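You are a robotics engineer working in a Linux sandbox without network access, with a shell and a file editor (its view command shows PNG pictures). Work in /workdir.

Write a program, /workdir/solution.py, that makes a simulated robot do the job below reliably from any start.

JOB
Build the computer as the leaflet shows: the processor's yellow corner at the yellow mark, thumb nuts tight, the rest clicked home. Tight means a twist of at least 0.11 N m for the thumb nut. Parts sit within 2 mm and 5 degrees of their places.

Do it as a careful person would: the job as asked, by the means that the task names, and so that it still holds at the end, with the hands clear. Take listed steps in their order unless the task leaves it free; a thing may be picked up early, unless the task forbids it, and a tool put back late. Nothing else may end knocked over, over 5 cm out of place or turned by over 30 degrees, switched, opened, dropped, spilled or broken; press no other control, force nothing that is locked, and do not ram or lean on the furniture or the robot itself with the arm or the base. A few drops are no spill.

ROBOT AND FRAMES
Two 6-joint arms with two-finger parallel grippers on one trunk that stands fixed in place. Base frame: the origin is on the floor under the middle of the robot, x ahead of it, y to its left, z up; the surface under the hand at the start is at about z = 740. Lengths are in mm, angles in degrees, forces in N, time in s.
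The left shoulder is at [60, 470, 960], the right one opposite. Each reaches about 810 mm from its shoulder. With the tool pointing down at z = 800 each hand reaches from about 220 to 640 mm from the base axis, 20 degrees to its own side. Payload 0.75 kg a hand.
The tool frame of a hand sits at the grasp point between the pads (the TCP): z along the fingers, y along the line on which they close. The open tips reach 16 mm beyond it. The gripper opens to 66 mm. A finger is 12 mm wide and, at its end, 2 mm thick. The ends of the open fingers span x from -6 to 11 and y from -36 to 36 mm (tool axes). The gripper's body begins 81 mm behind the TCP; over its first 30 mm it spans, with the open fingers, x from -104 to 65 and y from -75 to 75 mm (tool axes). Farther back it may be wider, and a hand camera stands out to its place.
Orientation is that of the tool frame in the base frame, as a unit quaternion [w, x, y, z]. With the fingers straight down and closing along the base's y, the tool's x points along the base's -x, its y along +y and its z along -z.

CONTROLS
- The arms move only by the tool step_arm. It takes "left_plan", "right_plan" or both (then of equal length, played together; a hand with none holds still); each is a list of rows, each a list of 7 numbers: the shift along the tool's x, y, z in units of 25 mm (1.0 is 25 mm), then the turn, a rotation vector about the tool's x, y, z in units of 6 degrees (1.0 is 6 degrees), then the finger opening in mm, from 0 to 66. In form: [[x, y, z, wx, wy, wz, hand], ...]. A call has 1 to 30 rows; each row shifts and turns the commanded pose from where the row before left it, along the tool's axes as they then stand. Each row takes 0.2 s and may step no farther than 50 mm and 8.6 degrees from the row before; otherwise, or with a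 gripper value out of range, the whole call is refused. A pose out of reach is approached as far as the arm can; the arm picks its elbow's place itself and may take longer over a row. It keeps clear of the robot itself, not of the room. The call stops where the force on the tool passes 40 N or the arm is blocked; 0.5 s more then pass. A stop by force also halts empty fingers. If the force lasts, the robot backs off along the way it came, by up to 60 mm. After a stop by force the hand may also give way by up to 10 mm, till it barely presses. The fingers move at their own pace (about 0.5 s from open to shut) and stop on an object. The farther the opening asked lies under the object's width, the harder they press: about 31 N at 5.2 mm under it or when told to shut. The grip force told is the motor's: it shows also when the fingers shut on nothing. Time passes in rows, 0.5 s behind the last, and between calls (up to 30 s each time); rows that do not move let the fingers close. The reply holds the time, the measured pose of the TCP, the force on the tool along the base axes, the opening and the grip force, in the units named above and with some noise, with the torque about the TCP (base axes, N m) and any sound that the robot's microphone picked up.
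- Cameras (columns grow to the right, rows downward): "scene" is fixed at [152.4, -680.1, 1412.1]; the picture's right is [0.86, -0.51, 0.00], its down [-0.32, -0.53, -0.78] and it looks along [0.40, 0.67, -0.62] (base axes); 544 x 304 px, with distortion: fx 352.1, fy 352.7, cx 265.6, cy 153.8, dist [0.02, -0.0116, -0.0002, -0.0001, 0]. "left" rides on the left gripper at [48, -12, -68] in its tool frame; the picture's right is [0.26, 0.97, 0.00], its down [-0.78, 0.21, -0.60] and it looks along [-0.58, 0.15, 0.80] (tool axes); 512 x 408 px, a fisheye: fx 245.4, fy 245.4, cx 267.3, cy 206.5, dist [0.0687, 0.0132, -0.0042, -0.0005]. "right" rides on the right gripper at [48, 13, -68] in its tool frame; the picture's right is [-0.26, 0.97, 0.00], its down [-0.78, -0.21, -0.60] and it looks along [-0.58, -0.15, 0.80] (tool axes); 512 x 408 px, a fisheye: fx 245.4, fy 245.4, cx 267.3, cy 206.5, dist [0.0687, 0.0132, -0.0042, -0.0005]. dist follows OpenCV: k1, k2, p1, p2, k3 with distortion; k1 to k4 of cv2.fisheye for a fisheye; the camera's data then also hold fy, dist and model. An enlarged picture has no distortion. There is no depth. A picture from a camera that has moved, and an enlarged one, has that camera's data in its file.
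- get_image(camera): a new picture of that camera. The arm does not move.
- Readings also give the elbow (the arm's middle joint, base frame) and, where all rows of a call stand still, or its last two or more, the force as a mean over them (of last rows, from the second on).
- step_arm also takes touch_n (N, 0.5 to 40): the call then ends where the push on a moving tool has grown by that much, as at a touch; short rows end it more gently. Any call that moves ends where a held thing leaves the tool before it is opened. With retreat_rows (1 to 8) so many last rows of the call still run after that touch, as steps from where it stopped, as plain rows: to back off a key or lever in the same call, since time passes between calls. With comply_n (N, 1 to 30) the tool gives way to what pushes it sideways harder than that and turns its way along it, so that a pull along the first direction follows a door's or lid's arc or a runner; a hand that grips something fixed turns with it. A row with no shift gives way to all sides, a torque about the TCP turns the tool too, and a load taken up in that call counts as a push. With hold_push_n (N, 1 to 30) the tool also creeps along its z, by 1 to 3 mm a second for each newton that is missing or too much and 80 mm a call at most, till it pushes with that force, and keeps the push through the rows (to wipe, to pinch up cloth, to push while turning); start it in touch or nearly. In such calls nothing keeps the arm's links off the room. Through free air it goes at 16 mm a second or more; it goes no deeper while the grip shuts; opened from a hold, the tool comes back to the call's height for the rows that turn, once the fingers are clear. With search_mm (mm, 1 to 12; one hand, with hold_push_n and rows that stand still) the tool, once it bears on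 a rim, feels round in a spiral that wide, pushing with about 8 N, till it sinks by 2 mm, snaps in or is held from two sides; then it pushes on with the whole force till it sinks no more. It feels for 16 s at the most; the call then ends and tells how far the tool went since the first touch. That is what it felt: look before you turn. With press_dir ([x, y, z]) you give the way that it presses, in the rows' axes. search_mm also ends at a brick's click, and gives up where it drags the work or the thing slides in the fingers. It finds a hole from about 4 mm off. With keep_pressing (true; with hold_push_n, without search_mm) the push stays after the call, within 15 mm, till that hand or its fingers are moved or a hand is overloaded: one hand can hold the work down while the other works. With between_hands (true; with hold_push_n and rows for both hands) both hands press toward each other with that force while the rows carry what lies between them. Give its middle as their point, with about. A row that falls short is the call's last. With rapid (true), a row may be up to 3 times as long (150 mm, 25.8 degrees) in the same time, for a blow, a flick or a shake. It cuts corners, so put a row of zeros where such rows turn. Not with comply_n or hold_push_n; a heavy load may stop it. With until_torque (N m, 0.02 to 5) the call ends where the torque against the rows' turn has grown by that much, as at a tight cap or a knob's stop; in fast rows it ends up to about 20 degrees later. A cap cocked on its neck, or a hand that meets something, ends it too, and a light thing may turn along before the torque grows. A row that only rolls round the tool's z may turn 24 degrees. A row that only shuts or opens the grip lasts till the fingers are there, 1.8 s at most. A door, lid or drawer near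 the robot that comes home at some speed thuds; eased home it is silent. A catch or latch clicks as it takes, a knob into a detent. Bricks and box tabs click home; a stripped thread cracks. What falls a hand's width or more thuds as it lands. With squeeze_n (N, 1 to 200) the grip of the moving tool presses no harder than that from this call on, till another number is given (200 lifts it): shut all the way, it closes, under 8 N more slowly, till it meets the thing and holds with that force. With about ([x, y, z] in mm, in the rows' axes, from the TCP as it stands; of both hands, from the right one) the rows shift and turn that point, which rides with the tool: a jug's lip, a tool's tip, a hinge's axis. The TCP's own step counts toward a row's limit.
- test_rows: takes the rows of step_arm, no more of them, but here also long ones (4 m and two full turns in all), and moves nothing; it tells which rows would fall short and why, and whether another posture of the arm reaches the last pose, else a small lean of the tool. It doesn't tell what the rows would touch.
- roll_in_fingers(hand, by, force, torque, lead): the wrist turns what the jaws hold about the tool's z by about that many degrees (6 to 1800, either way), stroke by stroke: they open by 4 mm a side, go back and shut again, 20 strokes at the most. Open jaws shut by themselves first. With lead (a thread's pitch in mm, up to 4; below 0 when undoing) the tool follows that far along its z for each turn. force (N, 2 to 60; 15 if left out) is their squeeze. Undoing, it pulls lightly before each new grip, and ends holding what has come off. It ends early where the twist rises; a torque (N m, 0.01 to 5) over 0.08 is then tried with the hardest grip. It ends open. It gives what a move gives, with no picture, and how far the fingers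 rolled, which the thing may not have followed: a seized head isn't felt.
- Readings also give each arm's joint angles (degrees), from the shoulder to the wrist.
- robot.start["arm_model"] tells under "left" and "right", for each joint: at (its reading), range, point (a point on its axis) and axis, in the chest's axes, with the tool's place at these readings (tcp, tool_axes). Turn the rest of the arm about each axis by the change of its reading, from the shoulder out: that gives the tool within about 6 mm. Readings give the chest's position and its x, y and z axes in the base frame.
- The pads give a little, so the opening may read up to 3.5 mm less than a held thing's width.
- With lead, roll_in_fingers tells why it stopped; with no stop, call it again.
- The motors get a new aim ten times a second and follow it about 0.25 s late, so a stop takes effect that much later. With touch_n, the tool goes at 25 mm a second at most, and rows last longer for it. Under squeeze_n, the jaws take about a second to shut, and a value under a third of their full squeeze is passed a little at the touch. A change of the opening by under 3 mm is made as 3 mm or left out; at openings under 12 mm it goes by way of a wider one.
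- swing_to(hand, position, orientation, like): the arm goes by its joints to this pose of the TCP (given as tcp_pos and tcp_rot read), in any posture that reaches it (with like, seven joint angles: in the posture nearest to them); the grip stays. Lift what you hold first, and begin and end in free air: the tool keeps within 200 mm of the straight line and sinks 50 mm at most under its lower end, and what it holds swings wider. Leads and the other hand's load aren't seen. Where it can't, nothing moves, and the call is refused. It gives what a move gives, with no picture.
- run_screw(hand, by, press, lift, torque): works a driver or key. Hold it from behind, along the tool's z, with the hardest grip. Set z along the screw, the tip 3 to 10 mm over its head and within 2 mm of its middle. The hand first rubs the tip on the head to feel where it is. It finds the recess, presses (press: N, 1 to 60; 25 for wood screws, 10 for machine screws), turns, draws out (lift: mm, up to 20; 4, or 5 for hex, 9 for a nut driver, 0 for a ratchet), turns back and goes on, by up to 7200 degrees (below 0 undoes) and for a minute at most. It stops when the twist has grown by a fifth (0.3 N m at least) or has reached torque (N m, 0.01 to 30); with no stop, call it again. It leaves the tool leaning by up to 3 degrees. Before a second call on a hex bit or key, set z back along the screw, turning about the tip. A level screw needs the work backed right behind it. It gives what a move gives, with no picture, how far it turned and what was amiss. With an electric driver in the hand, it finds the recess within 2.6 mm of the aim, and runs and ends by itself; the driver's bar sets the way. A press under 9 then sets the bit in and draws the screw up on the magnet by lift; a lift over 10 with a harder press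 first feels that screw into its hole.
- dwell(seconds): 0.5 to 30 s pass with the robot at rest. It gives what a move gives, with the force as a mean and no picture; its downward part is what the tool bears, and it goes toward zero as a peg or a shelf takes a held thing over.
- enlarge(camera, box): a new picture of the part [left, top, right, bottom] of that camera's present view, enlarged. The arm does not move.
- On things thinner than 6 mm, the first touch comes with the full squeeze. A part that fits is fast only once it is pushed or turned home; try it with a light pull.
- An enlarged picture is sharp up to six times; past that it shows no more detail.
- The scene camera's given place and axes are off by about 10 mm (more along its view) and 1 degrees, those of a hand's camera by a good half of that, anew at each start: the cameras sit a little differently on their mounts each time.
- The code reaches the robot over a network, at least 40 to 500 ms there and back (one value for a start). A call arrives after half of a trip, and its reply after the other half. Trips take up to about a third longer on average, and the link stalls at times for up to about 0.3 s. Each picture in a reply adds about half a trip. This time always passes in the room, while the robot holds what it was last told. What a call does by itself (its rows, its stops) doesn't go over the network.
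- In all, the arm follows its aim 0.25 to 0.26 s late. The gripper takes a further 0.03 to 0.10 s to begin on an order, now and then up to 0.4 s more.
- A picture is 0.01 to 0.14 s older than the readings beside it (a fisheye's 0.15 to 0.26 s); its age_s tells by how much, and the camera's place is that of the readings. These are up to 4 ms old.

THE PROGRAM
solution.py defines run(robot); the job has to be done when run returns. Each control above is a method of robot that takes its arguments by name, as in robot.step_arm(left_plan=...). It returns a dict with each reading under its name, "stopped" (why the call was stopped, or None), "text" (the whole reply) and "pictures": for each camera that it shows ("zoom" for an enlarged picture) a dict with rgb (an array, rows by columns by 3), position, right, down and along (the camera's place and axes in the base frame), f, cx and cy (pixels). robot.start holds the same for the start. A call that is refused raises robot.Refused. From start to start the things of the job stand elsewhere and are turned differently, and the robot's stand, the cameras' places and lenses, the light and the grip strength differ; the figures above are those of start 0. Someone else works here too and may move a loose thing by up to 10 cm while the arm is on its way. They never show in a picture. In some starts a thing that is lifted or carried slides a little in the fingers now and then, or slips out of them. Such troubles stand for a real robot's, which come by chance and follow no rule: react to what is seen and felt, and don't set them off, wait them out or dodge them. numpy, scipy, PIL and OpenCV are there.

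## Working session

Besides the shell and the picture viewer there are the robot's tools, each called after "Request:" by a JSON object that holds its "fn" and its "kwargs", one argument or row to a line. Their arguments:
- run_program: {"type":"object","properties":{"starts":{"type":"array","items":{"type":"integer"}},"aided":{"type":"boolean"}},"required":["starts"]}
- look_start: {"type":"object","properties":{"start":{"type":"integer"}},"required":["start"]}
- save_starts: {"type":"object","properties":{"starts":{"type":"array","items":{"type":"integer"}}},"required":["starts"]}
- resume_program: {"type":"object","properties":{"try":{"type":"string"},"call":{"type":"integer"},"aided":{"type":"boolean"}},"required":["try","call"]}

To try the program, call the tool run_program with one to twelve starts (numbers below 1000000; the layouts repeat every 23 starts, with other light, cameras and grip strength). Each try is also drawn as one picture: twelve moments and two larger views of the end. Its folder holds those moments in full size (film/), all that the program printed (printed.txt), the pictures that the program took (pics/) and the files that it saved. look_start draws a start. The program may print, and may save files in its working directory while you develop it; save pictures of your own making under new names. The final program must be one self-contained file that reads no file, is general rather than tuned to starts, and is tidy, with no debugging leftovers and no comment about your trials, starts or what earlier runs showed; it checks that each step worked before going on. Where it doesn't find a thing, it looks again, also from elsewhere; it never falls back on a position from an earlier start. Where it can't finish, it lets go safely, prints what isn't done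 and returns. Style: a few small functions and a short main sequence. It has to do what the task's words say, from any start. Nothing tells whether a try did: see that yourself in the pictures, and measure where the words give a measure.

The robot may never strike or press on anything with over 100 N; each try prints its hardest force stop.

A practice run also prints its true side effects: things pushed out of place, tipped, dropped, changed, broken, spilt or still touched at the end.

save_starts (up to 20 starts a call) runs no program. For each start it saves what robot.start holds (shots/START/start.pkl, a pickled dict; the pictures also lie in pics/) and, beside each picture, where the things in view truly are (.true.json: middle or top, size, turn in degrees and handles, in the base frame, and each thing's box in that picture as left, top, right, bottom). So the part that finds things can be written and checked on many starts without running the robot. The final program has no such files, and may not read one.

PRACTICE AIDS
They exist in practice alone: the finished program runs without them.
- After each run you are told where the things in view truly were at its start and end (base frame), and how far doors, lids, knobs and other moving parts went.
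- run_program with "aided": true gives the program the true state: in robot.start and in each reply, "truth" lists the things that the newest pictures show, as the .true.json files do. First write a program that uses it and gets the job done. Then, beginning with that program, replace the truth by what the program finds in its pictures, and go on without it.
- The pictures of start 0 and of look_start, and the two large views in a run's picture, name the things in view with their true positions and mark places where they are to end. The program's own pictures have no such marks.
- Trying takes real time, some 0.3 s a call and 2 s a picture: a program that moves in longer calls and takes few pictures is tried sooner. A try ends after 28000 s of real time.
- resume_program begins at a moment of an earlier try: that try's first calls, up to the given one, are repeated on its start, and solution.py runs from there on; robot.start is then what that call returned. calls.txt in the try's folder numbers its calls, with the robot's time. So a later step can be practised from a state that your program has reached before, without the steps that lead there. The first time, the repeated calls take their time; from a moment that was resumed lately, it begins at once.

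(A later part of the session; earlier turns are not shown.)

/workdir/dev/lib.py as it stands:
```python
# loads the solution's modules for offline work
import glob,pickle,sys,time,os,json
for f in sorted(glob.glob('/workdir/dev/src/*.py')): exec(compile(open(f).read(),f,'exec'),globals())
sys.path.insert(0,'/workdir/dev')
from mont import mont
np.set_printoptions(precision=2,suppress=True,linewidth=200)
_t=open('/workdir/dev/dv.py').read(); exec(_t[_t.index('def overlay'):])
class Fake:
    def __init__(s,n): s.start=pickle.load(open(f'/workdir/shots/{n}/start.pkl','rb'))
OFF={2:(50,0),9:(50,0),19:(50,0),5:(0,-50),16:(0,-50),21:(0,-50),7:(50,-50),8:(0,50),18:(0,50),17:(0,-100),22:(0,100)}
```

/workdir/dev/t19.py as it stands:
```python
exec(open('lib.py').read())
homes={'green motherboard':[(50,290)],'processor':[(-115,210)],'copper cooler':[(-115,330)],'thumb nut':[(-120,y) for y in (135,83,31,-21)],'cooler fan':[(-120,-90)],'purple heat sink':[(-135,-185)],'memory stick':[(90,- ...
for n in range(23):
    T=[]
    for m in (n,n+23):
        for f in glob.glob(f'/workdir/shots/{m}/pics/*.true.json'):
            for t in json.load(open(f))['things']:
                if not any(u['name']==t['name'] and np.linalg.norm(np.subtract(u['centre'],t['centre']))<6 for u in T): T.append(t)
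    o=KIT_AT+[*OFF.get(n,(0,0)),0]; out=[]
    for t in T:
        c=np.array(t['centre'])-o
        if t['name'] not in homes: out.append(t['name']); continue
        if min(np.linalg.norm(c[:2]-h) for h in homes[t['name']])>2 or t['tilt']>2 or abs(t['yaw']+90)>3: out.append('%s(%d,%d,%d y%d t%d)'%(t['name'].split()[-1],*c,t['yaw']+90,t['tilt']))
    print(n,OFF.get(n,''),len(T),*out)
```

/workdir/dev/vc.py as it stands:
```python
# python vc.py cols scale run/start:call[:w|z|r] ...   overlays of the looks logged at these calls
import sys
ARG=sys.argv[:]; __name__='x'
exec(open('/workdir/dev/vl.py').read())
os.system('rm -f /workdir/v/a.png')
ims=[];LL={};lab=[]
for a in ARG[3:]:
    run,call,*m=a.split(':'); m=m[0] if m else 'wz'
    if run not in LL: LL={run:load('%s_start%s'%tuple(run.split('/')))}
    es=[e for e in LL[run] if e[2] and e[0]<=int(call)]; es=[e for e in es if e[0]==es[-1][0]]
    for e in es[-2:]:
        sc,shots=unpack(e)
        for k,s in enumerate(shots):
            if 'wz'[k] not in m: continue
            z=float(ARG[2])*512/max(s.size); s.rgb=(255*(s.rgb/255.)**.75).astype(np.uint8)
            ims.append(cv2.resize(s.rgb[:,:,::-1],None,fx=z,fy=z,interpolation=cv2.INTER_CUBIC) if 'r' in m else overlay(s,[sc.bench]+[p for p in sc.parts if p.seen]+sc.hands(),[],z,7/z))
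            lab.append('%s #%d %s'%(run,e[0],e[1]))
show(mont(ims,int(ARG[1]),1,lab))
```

```bash
cd /workdir/dev; python vc.py 4 0.75 042/165:884:zr 042/166:797:zr 042/166:817:zr 042/171:837:zr 042/171:857:zr 042/169:388:zr 042/169:428:zr 042/169:407:z; python t19.py | grep -iE 'sink|^[0-9]' | cut -c1-200 | head -30
```

```text
0  16 nut(-95,64,8 y17 t84) nut(-191,-22,3 y-31 t97) card(-56,-207,8 y-83 t90)
1  16 nut(-93,82,8 y-4 t84) nut(-184,17,5 y-44 t100)
2 (50, 0) 16 nut(-189,160,4 y250 t98) nut(-167,71,8 y235 t84) nut(-188,-1,4 y248 t99) nut(-165,-62,8 y106 t84) sink(-165,-380,7 y-27 t0)
3  16 nut(-202,146,0 y265 t84) nut(-174,63,8 y-43 t84) nut(-199,14,0 y264 t84) nut(-183,-63,5 y-70 t101)
4  16 cooler(-148,359,18 y-86 t0) nut(-114,62,8 y269 t84) sink(-193,96,4 y171 t32)
5 (0, -50) 16 nut(-184,166,5 y267 t100) sink(-165,-370,7 y47 t0) button(-56,-217,13 y87 t0)
6  16 nut(-182,-30,5 y-79 t101)
7 (50, -50) 16 nut(-210,145,0 y-24 t84) nut(-151,82,8 y262 t84) nut(-203,51,0 y-82 t84) nut(-196,-42,0 y235 t84)
8 (0, 50) 16 nut(-185,194,5 y-79 t100) nut(-144,58,8 y-2 t84) nut(-198,19,0 y262 t84) nut(-182,-61,5 y-84 t102) sink(-187,-150,4 y0 t33)
9 (50, 0) 16 nut(-188,156,4 y252 t99) nut(-192,105,4 y269 t98) nut(-196,39,4 y-79 t98) nut(-186,-107,3 y-23 t97)
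10  16 nut(-183,-38,5 y-63 t100) sink(-151,-401,7 y264 t0) button(-72,-221,13 y4 t0)
11  16 nut(-199,97,0 y-76 t84) nut(-194,53,0 y247 t84) nut(-206,-38,0 y56 t83)
12  16 nut(-201,186,0 y248 t84) nut(-198,-65,3 y251 t97)
13  16 nut(-91,77,8 y123 t84) nut(-164,55,8 y-77 t83) nut(-196,-5,0 y-66 t84) sink(-179,-363,7 y39 t0)
14  16 cooler(-140,387,18 y265 t0) nut(-191,178,4 y269 t98) nut(-194,63,0 y-86 t84) sink(-189,-223,3 y179 t28)
15  16 nut(-145,82,8 y143 t84) nut(-187,-124,4 y251 t99)
16 (0, -50) 16 nut(-189,142,5 y-83 t69) nut(-170,80,8 y-40 t82) nut(-191,-7,4 y-86 t98) sink(-169,-378,7 y63 t0)
17 (0, -100) 16 nut(-192,144,0 y-55 t84) nut(-207,101,-1 y183 t79) nut(-198,1,3 y246 t97) fan(-143,-378,7 y188 t0)
18 (0, 50) 16 nut(-184,175,4 y213 t100) nut(-150,85,8 y199 t84) nut(-191,34,3 y-37 t96) nut(-190,-25,4 y242 t97)
19 (50, 0) 16 nut(-207,-11,0 y-55 t84) sink(-155,-368,7 y-25 t0) button(-126,-219,13 y249 t0)
20  16 cooler(-135,382,18 y102 t0) nut(-97,97,8 y149 t84) nut(-189,2,4 y-56 t98) nut(-203,-100,0 y241 t84)
21 (0, -50) 16 nut(-117,58,8 y-37 t84) nut(-195,33,0 y242 t84) nut(-189,-65,4 y-52 t98) sink(-174,-204,7 y266 t0)
22 (0, 100) 16 nut(-146,77,8 y257 t84) nut(-199,-44,3 y-89 t98) nut(-191,-118,4 y-34 t97) sink(-200,-199,-1 y-3 t0) button(-112,-214,13 y-64 t0)
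```

View /workdir/v/a.png

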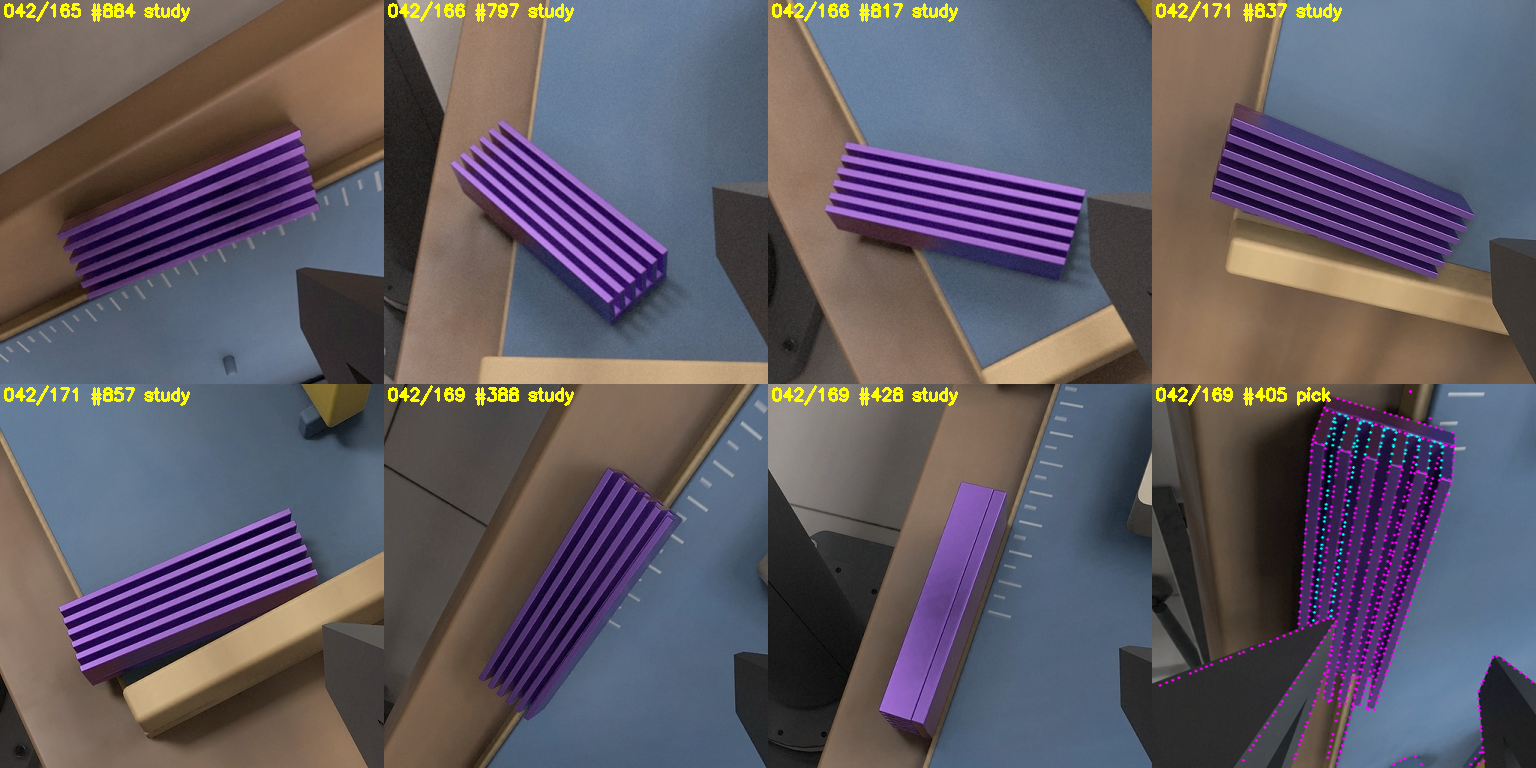

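```bash
cd /workdir/dev/src; wc -l *; cat g_plan.py
```

```text
   216 a_geom.py
   208 b_vision.py
   247 c_kit.py
    66 d_kin.py
   295 e_arm.py
   172 f_scene.py
   150 f_search.py
   213 g_plan.py
   289 h_skills.py
    61 i_screw.py
   112 j_drag.py
    88 k_main.py
  2117 total


# ---------------------------------------------------------------- planning

TIP_SKIN, ROOT_SKIN, PALM_SKIN = Shape(FINGER[:1]).skin(4), Shape(FINGER[1:]).skin(10), PALM.skin(12)
FIXTURES = Shape(BENCH.solids[4:]).skin(6)
BALL = unit([(x, y, z) for x in (-1, 0, 1) for y in (-1, 0, 1) for z in (-1, 0, 1) if x or y or z])


def hand_skin(arm, opening):
    """Points on a hand in the tool frame, and the room that each of them wants."""
    fingers = [(skin + Y * opening / 2) * [1, s, 1] for skin in (TIP_SKIN, ROOT_SKIN) for s in (1, -1)]
    camera = apply(EYES[arm.side], 10.5 * BALL - 11 * Z)
    points = np.vstack(fingers + [camera, PALM_SKIN])
    return points, np.interp(points[:, 2], [-100, -60, 0], [5, 3.5, 0])


def room(scene, arm, tool, opening, moved=None):
    """The room that a hand has to spare at a pose, with some parts put at other poses."""
    points, wanted = hand_skin(arm, opening)
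    points, moved = apply(tool, points), moved or {}
    bodies = [scene.bench, scene.leaflet] + [Body(p.shape, moved.get(p, p.pose)) for p in scene.parts if p.seen or p in moved]
    return min((body.distance(points) - wanted).min() for body in bodies)


def headroom(scene, arm, tool):
    """The room round a hand and its load on the way somewhere."""
    points = hand_skin(arm, arm.width)[0][::3]
    if arm.held:
        points = np.vstack([points, apply(inv(arm.grasp.pose), arm.held.kind.skin)])
    points = apply(tool, points)
    bodies = [scene.bench, scene.leaflet] + [p for p in scene.parts if p.seen and p is not arm.held]
    return min(body.distance(points).min() for body in bodies)


def gape(grasp):
    """How far to open the fingers round a part."""
    return min(OPEN, grasp.width + 11)


def reach_cost(arm, tools, spare=0):
    """What it costs to work at one or many poses: infinite out of reach, more near the joints' limits or leaning."""
    margin = np.minimum(arm.margin(tools), arm.margin(shifted(tools, 25 * Z)) + 2)
    lean = np.arccos(np.clip(-tools[..., 2, 2], -1, 1))
    return np.where(margin > 0, 3 * np.exp((spare - np.maximum(margin, 0)) / 2.5) + 0.25 * lean * (1 + lean ** 2), np.inf)


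def room_cost(scene, arm, part, pose, grasp):
    spare = np.inf
    for lift, opening in ((0, gape(grasp)), (14, gape(grasp)), (0, grasp.width + 1)):
        moved = {part: pose if opening > grasp.width + 1 else shifted(pose, -999 * Z)}
        spare = min(spare, room(scene, arm, shifted(pose @ grasp.pose, lift * Z), opening, moved))
        if spare <= 0:
            return np.inf
    return 2 * np.exp(-spare)


def elbow_room(scene, arm, q, other_q=None):
    """The room between an arm and the other one."""
    other = scene.other(arm)
    balls = other.balls(other.q if other_q is None else other_q)
    return (np.linalg.norm(arm.balls(q)[:, None] - balls, axis=2) - RADII - RADII[:, None]).min()


def travel(scene, arm, goal, shoo=True):
    """Carry a hand to a pose, high enough to clear everything."""
    start = arm.tool
    for height in np.arange(min(start[2, 3], goal[2, 3]), 330, 15):
        high = [shifted(T, Z * max(0, height - T[2, 3])) for T in (start, goal)]
        ends = arm.solve(high[0], arm.q), arm.solve(high[1])
        count = int(max(np.abs(ends[1] - ends[0]).max() / 7, np.linalg.norm(gap(*high)[:3]) / 30)) + 2
        across = list(np.linspace(*ends, count))
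        if all(headroom(scene, arm, arm.true(q)) > 24 and arm.clearance(forward(arm.side, q)) > 10 for q in across):
            break
    down = [arm.solve(between(high[1], goal, s), ends[1]) for s in np.linspace(0, 1, int((high[1] - goal)[2, 3] / 15) + 2)]
    if shoo and not scene.other(arm).held and min(elbow_room(scene, arm, q) for q in across + down) < 25:
        park(scene, scene.other(arm))
    if high[0][2, 3] > start[2, 3] + 1:
        arm.follow(arm.line(start, high[0], 15)[:-2])
    arm.regain()
    if min(abs(q[4]) for q in across) < 12:
        for q in across[4::5] + across[-1:]:
            arm.swing(q + arm.slack(q).mean(0))
        across = []
    arm.follow(across + down)


def park(scene, arm):
    side = np.sign(SHOULDER[arm.side][1])
    travel(scene, arm, frame(arm.shoulder + [230, -60 * side, 20], aimed(-15 * side, 0)), shoo=False)


def viewpoint(arm, point, azimuth, tilt, roll, distance):
    """The tool pose from which a hand's camera sees a point just past the fingers."""
    R = aimed(azimuth, tilt, roll) @ rot(18 * Y)
    return frame(point - distance * aimed(azimuth, tilt)[:, 2] - R @ arm.eye[:3, 3], R)


def visible(scene, camera, points, other, q, without):
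    """The share of some points that a camera can see past the other arm, at these joint angles, and the parts."""
    rays, far = unit(points - camera), np.linalg.norm(points - camera, axis=1)
    bodies = other.bodies(q) + [scene.bench, scene.leaflet] + [p for p in scene.parts if p.seen and p not in without]
    balls = other.balls(q)[:16] - camera
    along = np.clip(rays @ balls.T, 0, far[:, None])
    hidden = ((balls ** 2).sum(1) - 2 * along * (rays @ balls.T) + along ** 2 < RADII[:16] ** 2).any(1)
    return np.mean((cast(bodies, camera, rays)[0] > far - 1) & ~hidden)


def vantage(scene, arm, part, pose, dislike, trip=()):
    """The cost and pose of a hand's best view of a part at a pose, clear of the other arm's joint angles in `trip`."""
    points, point = apply(pose, part.kind.skin[::max(1, len(part.kind.skin) // 60)]), apply(pose, part.shape.middle)
    other, options = scene.other(arm), []
    for azimuth, tilt, roll, distance in product(range(-180, 180, 15), (12, 25, 38, 50, 60), (0, 180), (170, 220, 280, 340)):
        tool = viewpoint(arm, point, azimuth, tilt, roll, distance + part.shape.radius / 2)
        if arm.margin(tool) > 4:
            q = arm.solve(tool)
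            options.append((distance / 400 + dislike(azimuth, tilt) + np.abs(q - arm.q).max() / 400, tool, q))
    best = np.inf, None
    for cost, tool, q in sorted(options, key=lambda option: option[0]):
        if cost < best[0] and all(elbow_room(scene, arm, q, at) > 35 for at in trip) and headroom(scene, arm, tool) > 28:
            cost += 3 * (1 - visible(scene, (tool @ arm.eye)[:3, 3], points, other, trip[0] if trip else other.q, [part]))
            best = min(best, (cost, tool), key=lambda option: option[0])
    return best


def approach(scene, part, dislike):
    """Take the hand that can see a part best to where it does."""
    views = [(*vantage(scene, arm, part, part.pose, dislike), arm) for arm in scene.arms]
    _, tool, arm = min(views, key=lambda view: view[0])
    if tool is None:
        raise Trouble('no camera gets a view of the %s' % part.kind.name)
    arm.opening = OPEN
    travel(scene, arm, tool)
    return arm


def watch(scene, arm, part, pose, tool, start):
    """Take a free hand to where it sees a part well at a pose, out of the way of the other hand's trip there."""
    other, closing = scene.other(arm), heading(tool[:3, 1])
    trip = [other.solve(tool), other.solve(start), *np.linspace(*(other.solve(shifted(T, 60 * Z)) for T in (tool, start)), 5)]
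    _, post = vantage(scene, arm, part, pose, lambda azimuth, tilt: np.sin(np.radians(azimuth - closing)) ** 2 + abs(tilt - 48) / 40, trip)
    if post is not None:
        arm.opening = OPEN
        travel(scene, arm, post)
        scene.track_build(arm, 2)
        snap('post', scene.look(arm, apply(pose, part.shape.middle), part.shape.radius + 25, host=scene.parts[0]))


class Rooms:
    """What the lack of room round a part costs for each grasp, worked out only once."""

    def __init__(self, scene, part):
        self.scene, self.part, self.known = scene, part, {}

    def __call__(self, a, pose, g):
        grasp = self.part.kind.grasps[g]
        key = a, ((pose @ grasp.pose).round(1) + 0.0).tobytes()
            self.known[key] = room_cost(self.scene, self.scene.arms[a], self.part, pose, grasp)


def cheapest(tables, extra, limit=15):
    """The least cost in each of some tables, and its index; `extra` adds to an index's cost, and is slow to ask."""
    rows, asked = np.array(tables).reshape(len(tables), -1), set()
    while True:
        fresh = set(rows.argmin(1)[rows.min(1) < limit]) - asked
        if not fresh:
            return np.where(rows.min(1) < limit, rows.min(1), np.inf), np.array(np.unravel_index(rows.argmin(1), np.shape(tables[0]))).T
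        for k in fresh:
            rows[:, k] += extra(*np.unravel_index(k, np.shape(tables[0])))
        asked |= fresh


class Carry:
    """The best hand and grasp for taking a part from one pose to another, or to one that is like it."""

    def __init__(self, scene, part, start, goal, force=0, limit=15):
        kind, rooms, ends = part.kind, Rooms(scene, part), part.kind.alike(goal)
        costs = np.array([[reach_cost(arm, end @ kind.tools, force / 10) for end in ends] for arm in scene.arms])
        costs += [[reach_cost(arm, start @ kind.tools) + kind.costs] for arm in scene.arms]
        costs += np.abs(wrap(np.array(kind.turns)))[:, None] / 900
        (self.cost,), ((a, e, g),) = cheapest(
            [costs], lambda a, e, g: rooms(a, start, g) + (rooms(a, start, g) < limit and rooms(a, ends[e], g)), limit)
        self.arm, self.grasp, self.end = scene.arms[a], kind.grasps[g], ends[e]


def free_spots(scene, part):
    """Some poses in which a part can rest on the near side of the mat, with room round it."""
    kind, rng = part.kind, np.random.default_rng(0)
    points = np.vstack([FIXTURES] + [apply(other.pose, other.kind.skin) for other in scene.parts if other.seen and other is not part])
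    points = points[(points[:, 0] < 20) & (points[:, 2] < 45)]
    spots = [frame((x, y, 0), rot(Z * turn)) @ kind.rest for x, y, turn in rng.uniform((-165, -240, 0), (-85, 280, 360), (1500, 3))]
    feet = kind.hull[apply(kind.rest, kind.hull)[:, 2] < 2]
    return [spot for spot in spots if apply(spot, feet)[:, 0].min() > -172
            and kind.shape.distance(apply(inv(spot), points), 8).min() > 6][:300]


def plan_relay(scene, part, goal, force, limit):
    """The first of two carries by way of a free spot on the mat, if they cost less than the limit."""
    kind, spots = part.kind, free_spots(scene, part)
    ends = [[np.min([reach_cost(arm, end @ kind.tools) for end in kind.alike(pose)[::1 if pose is goal else 99]], 0) + kind.costs
             for pose in (part.pose, goal)] for arm in scene.arms]
    rough = [np.min([reach_cost(arm, spot @ kind.tools) + end for arm, end in zip(scene.arms, ends)], (0, 2)).sum() for spot in spots]
    best = None
    for k in np.argsort(rough)[:25]:
        if rough[k] > limit - (1.5 if best else 0):
            break
        second = Carry(scene, part, spots[k], goal, force, limit)
        first = Carry(scene, part, part.pose, spots[k], 0, limit - second.cost) if second.cost < limit else second
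        if first.cost + second.cost < limit:
            limit, best = first.cost + second.cost, first
    return best
```

```bash
cd /workdir/dev/src; cat h_skills.py
```

```text
# ---------------------------------------------------------------- picking and placing

def begin(scene):
    """Find the kit and each camera's place in the first pictures."""
    shots = [Shot(arm.sample, arm.tool @ arm.eye) for arm in scene.arms]
    for arm, shot in zip(scene.arms, shots):
        scene.calibrate_eye(arm, [shot])
        shot.pose = arm.tool @ arm.eye
    scene.find_kit(shots)
    for arm, shot in zip(scene.arms, shots):
        for _ in range(2):
            shot.pose = arm.tool @ arm.eye
            scene.locate(arm, [shot])
        snap('begin', [shot])


SURVEY = ((-100, 300, -10, 0, 0), (60, 270, -10, 30, 70), (-110, 90, -45, 10, -80), (60, 60, -45, 35, 0))


def survey(scene):
    """Look over the whole bench with both hands."""
    shots = []
    for arm in scene.arms:
        side = np.sign(SHOULDER[arm.side][1])
        for x, y, azimuth, tilt, roll in SURVEY:
            travel(scene, arm, viewpoint(arm, np.array([x, y * side, 0]), azimuth * side, tilt, roll * side, 300))
            shots += scene.look(arm)
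            snap('survey', shots[-1:]); say(arm.errors[:11], arm.margin(arm.tool))
    return shots


def take_stock(scene, shots):
    """Check which parts are where the kit keeps them, and search the shots for the others."""
    for part in scene.parts[1:]:
        part.seen = spot(scene, part, shots, anywhere=False)
    for part in scene.parts[1:]:
        if not part.seen:
            spot(scene, part, shots)


def study(scene, part):
    """Measure a part from two sides, starting from a rough idea of its place; tells whether it is there."""
    shots, rays = [], []
    for _ in range(4):
        arm = approach(scene, part, lambda azimuth, tilt: abs(tilt - 30) / 60
                       + sum(max(0, 2 - angle(ray, aimed(azimuth, tilt)[:, 2]) / 25) for ray in rays))
        before = part.middle
        shots += scene.look(arm, part.middle, part.shape.radius + 15)
        snap('study', shots[-2:])
        if not spot(scene, part, shots):
            return False
        rays = rays * bool(np.linalg.norm(part.middle - before) < 15) + [unit(part.middle - shots[-1].pose[:3, 3])]
        if len(rays) == 2:
            reconsider(scene, part, shots[-4:])
        fit = trace(scene, part, shots[-4:])
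        say('study', fit.score, part.middle, part.pose[:3, 2], heading(part.pose[:3, 0]))
        if len(rays) > 1 and fit.score > 0.55:
            return True
    return fit.good


def find(scene, part):
    """Find a loose part where it was last seen, or else anywhere on the bench."""
    if part.seen and study(scene, part):
        return
    part.seen = False
    if not (spot(scene, part, survey(scene)) and study(scene, part)):
        part.seen = False
        raise Trouble('the %s is not to be seen' % part.kind.name)


def find_build(scene):
    """See where the plate has got to after it may have been pushed far."""
    arm = approach(scene, scene.parts[0], lambda azimuth, tilt: tilt / 60)
    if not any(scene.track_build(arm, spread) for spread in (6, 15, 35)):
        raise Trouble('the plate is not to be seen')
    scene.track_build(arm, 2)


def close_in(scene, arm, part, grasp):
    """Bring the open fingers round a part, with a look at each stage."""
    arm.opening = gape(grasp)
    travel(scene, arm, shifted(part.pose @ grasp.pose, 45 * Z))
    for height, spread in ((20, [3, 3, 0.5, 0.7, 0.7, 3]), (0, [1, 1, 0.3, 0.3, 0.3, 1])):
        shots = scene.look(arm, part.middle, part.shape.radius, without=[part])
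        fit, _ = scene.measure(part, shots, np.diag(spread) ** 2)
        say('pick look', fit.score, fit.change); snap('pick', shots)
        if fit.score < 0.45 or (height and not spot(scene, part, shots[:1], anywhere=False)):
            part.sure = False
            raise Trouble('the %s is not where it was' % part.kind.name)
        arm.move(shifted(part.pose @ grasp.pose, height * Z), 6)


def grab(arm, tool, width):
    ok = arm.settle(shifted(tool, 0.4 * Z), within=(1.0, 0.9, 1.0), tries=8)
    say('at grasp', ok, gap(arm.tool, tool))
    arm.grip(0)
    say('gripped', arm.width, gap(arm.tool, tool), arm.force)
    if not width - 4.5 < arm.width < width + 1.5:
        raise Trouble('the fingers did not close as they should')


def pick(scene, arm, part, grasp):
    """Grip a part, lift it and see how it sits in the fingers."""
    close_in(scene, arm, part, grasp)
    part.rested, part.sure = part.pose, False
    grab(arm, part.pose @ grasp.pose, grasp.width)
    arm.held, arm.grasp = part, Grasp(grasp.pose, grasp.width)
    arm.grasp.pose = inv(part.pose) @ arm.tool
    arm.move(shifted(arm.tool, 25 * Z), 5)
    ok = scene.measure_held(arm, [scene.look(arm, part.middle, part.shape.radius)])
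    say('lifted', ok, arm.width, gap(arm.grasp.pose @ frame(PINCH), grasp.pose @ frame(PINCH)), arm.force)


def foot(arm):
    """Where the held part's foot is in the tool frame."""
    return inv(arm.grasp.pose)[:3, 3]


def sight(scene, arm, goal, host):
    """Measure the held part against what it goes into, with both cameras."""
    part = arm.held
    point, radius = (part.middle + goal[:3, 3]) / 2, part.shape.radius + 12
    own = scene.look(arm, point, radius, host=host)
    good = scene.measure_held(arm, [scene.look(scene.other(arm), point, radius, host=host), own])
    if not any(eye.located for eye in scene.arms):
        raise Trouble('the %s is not where it was' % host.kind.name)
    say('sight', good, [eye.located for eye in scene.arms], gap(part.pose, goal), gap(arm.grasp.pose @ frame(PINCH), arm.grasp.meant @ frame(PINCH)))
    return good


def align(scene, arm, goal, host, height):
    """Bring the held part to some height over its goal, by sight."""
    askew = np.clip(40 / arm.held.shape.radius, 0.4, 1.2)
    for _ in range(4):
        sight(scene, arm, goal, host)
        hover, end = shifted(arm.held.like(goal), height * Z), arm.held.like(goal) @ arm.grasp.pose
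        if arm.margin(end) < -1 or room(scene, arm, end, arm.width, {arm.held: frame(-999 * Z)}) < -2.5:
            raise Trouble('the %s has slid too far in the fingers' % arm.held.kind.name)
        miss = gap(arm.held.pose, hover)
        if np.hypot(*miss[:2]) < 1.5 and -2 < miss[2] < 3 and np.abs(miss[3:]).max() < askew:
            return
        if np.linalg.norm(miss[:3]) > 5:
            arm.move(shifted(hover, 1.5 * Z) @ arm.grasp.pose, 4)
        ok = arm.settle(hover @ arm.grasp.pose, foot(arm), (1, 1.5, 0.8 * askew), 4)
        say(' settled', ok, gap(arm.held.pose, hover))


def lodged(part, goal, seat):
    """Whether a part is so far into its seat that it can stand there alone."""
    *aside, height = gap(part.pose, goal)[:3]
    return -2.5 < height < seat.inside and np.hypot(*aside) < (2 if height < 1.5 else 1)


def click_home(arm, point, most):
    for push in range(8, most + 1, 6):
        if not arm.clicked:
            arm.press(point, -push * Z)
            say('press', push, apply(arm.tool, point), arm.force, arm.width, arm.q[1])
    return arm.clicked


def insert(scene, arm, seat, goal, host):
    """Peck the held part into its seat, with a fresh look now and then."""
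    part, rng = arm.held, np.random.default_rng()
    arm.clicked, rim = False, seat.entry
    for peck in range(24):
        if peck % 4 == 0:
            align(scene, arm, goal, host, rim + 5)
            goal = part.like(goal)
        aim = shifted(goal, np.r_[rng.normal(size=2) * min(0.04 * peck, 0.7), 0])
        left = arm.lower(aim @ arm.grasp.pose, foot(arm), rim)
        say('peck', peck, gap(part.pose, goal), arm.force)
        if left < seat.inside + 1 or arm.clicked:
            if click_home(arm, foot(arm), seat.force):
                return
            arm.press(foot(arm), -4 * Z)
            if sight(scene, arm, goal, host) and lodged(part, goal, seat):
                return
        arm.relax(foot(arm))
        rim = seat.entry if peck % 4 == 3 or left > seat.entry - 3 else max(left, min(seat.entry, 5))
        arm.move(shifted(goal, (rim + (5 if rim == seat.entry else 3)) * Z) @ arm.grasp.pose, 4, free=rim == seat.entry)
    raise Trouble('the %s does not go into its place' % part.kind.name)


def push_home(scene, part, seat, host):
    """Click a part home with shut fingertips on its top."""
    top = apply(part.pose, [0, 0, part.kind.top])
    options = []
    for arm, azimuth, tilt, roll in product(scene.arms, range(-180, 180, 15), range(0, 46, 15), (0, 180)):
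        R = aimed(azimuth, tilt, roll)
        tip = np.array([2.8 - 4.5 * np.sign(R[2, 0]) * (tilt > 0), 0, 15.5])
        tool = frame(top - R @ tip, R)
        options.append((reach_cost(arm, tool, 4) + tilt / 120, arm, tool, tip))
    for cost, arm, tool, tip in sorted(options, key=lambda option: option[0]):
        if cost < np.inf and room(scene, arm, shifted(tool, -4 * Z), 0, {part: shifted(part.pose, -8 * Z)}) > 1:
            break
    else:
        raise Trouble('no finger reaches the %s' % part.kind.name)
    say('push', arm.side, cost, angle(tool[:3, 2], -Z))
    arm.opening, arm.clicked = 0, False
    travel(scene, arm, shifted(tool, 15 * Z))
    scene.look(arm, top, 40, host=host)
    arm.settle(shifted(tool, 6 * Z), tip, (1, 2, 2))
    arm.lower(shifted(tool, -2 * Z), tip, 2)
    clicked = click_home(arm, tip, seat.force + 6)
    arm.relax(tip)
    arm.move(shifted(arm.tool, 30 * Z), 5)
    return clicked


def release(arm):
    arm.relax(foot(arm))
    arm.held = None
    arm.grip(gape(arm.grasp))
    arm.move(shifted(arm.tool, 30 * Z), 5)


def inspect(scene, arm, part, host):
    """Measure a part that has been let go, with both cameras."""
    prior, good = np.diag([1.5, 1.5, 2, 2, 2, 2]) ** 2, False
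    for eye in (scene.other(arm), arm):
        shots = scene.look(eye, part.middle, part.shape.radius + 10, host=host)
        fit, prior = scene.measure(part, shots, prior)
        good |= fit.good
        snap('inspect %.2f' % fit.score, shots)
    return good


def set_down(scene, arm, pose):
    """Put the held part down on the mat, or back into its holder."""
    part, rng = arm.held, np.random.default_rng()
    rim = 0 if part.kind.rest is not None and part.kind.name != 'thumb nut' else 8
    travel(scene, arm, shifted(pose, 25 * Z) @ arm.grasp.pose)
    for peck in range(10):
        scene.measure_held(arm, [scene.look(arm, part.middle, part.shape.radius + 12)])
        aim = shifted(pose, np.r_[rng.normal(size=2) * 0.15 * peck, -3])
        arm.move(shifted(aim, (rim + 14) * Z) @ arm.grasp.pose, 4)
        arm.settle(shifted(aim, (rim + 12) * Z) @ arm.grasp.pose, foot(arm), (1.5, 1.5, 1.2), 4)
        left = arm.lower(aim @ arm.grasp.pose, foot(arm), rim + 3)
        say('set down', peck, left, gap(part.pose, pose))
        if left < 6:
            break
        arm.relax(foot(arm))
        arm.move(shifted(arm.tool, 6 * Z), 4)
    release(arm)
    part.pose = pose
    part.level()


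def plan_carry(scene, seat, part):
    """The carry that takes a part to its seat, after a change of hands or grasp if that is needed."""
    carry = Carry(scene, part, part.pose, scene.goal(seat), seat.force)
    if carry.cost > 4 and part.kind.rest is not None:
        first = plan_relay(scene, part, scene.goal(seat), seat.force, min(carry.cost - 1.5, 15))
        if first:
            say('relay', carry.cost, first.cost, first.arm.side, untwist(first.end))
            pick(scene, first.arm, part, first.grasp)
            set_down(scene, first.arm, first.end)
            find(scene, part)
            carry = Carry(scene, part, part.pose, scene.goal(seat), seat.force)
    if carry.cost == np.inf:
        part.sure = False
        raise Trouble('no hand can take the %s to its place' % part.kind.name)
    return carry


def install(scene, seat, part):
    """Fetch a part and put it into its seat, while the other hand's camera watches."""
    host, carry = scene.named(seat.host)[0], plan_carry(scene, seat, part)
    arm, watcher, grasp, place = carry.arm, scene.other(carry.arm), carry.grasp, inv(host.pose) @ carry.end
    say('INSTALL', part.kind.name, arm.side, carry.cost, untwist(grasp.pose), angle(grasp.pose[:3, 2], -Z), arm.margin(carry.end @ grasp.pose))
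    hover = shifted(carry.end, (seat.entry + 5) * Z)
    watch(scene, watcher, part, hover, hover @ grasp.pose, part.pose @ grasp.pose)
    post = watcher.q
    pick(scene, arm, part, grasp)
    travel(scene, arm, shifted(host.pose @ place, (seat.entry + 14) * Z) @ arm.grasp.pose)
    if np.abs(watcher.q - post).max() > 5:
        watch(scene, watcher, part, hover, hover @ grasp.pose, arm.tool)
    insert(scene, arm, seat, host.pose @ place, host)
    part.clicked = arm.clicked
    release(arm)
    part.pose = part.like(scene.goal(seat))
    good = inspect(scene, arm, part, host)
    say('DONE', part.kind.name, good, arm.clicked, gap(part.pose, part.like(scene.goal(seat))))
    if not good and not part.clicked:
        raise Trouble('the %s is not to be seen in its place' % part.kind.name)
```

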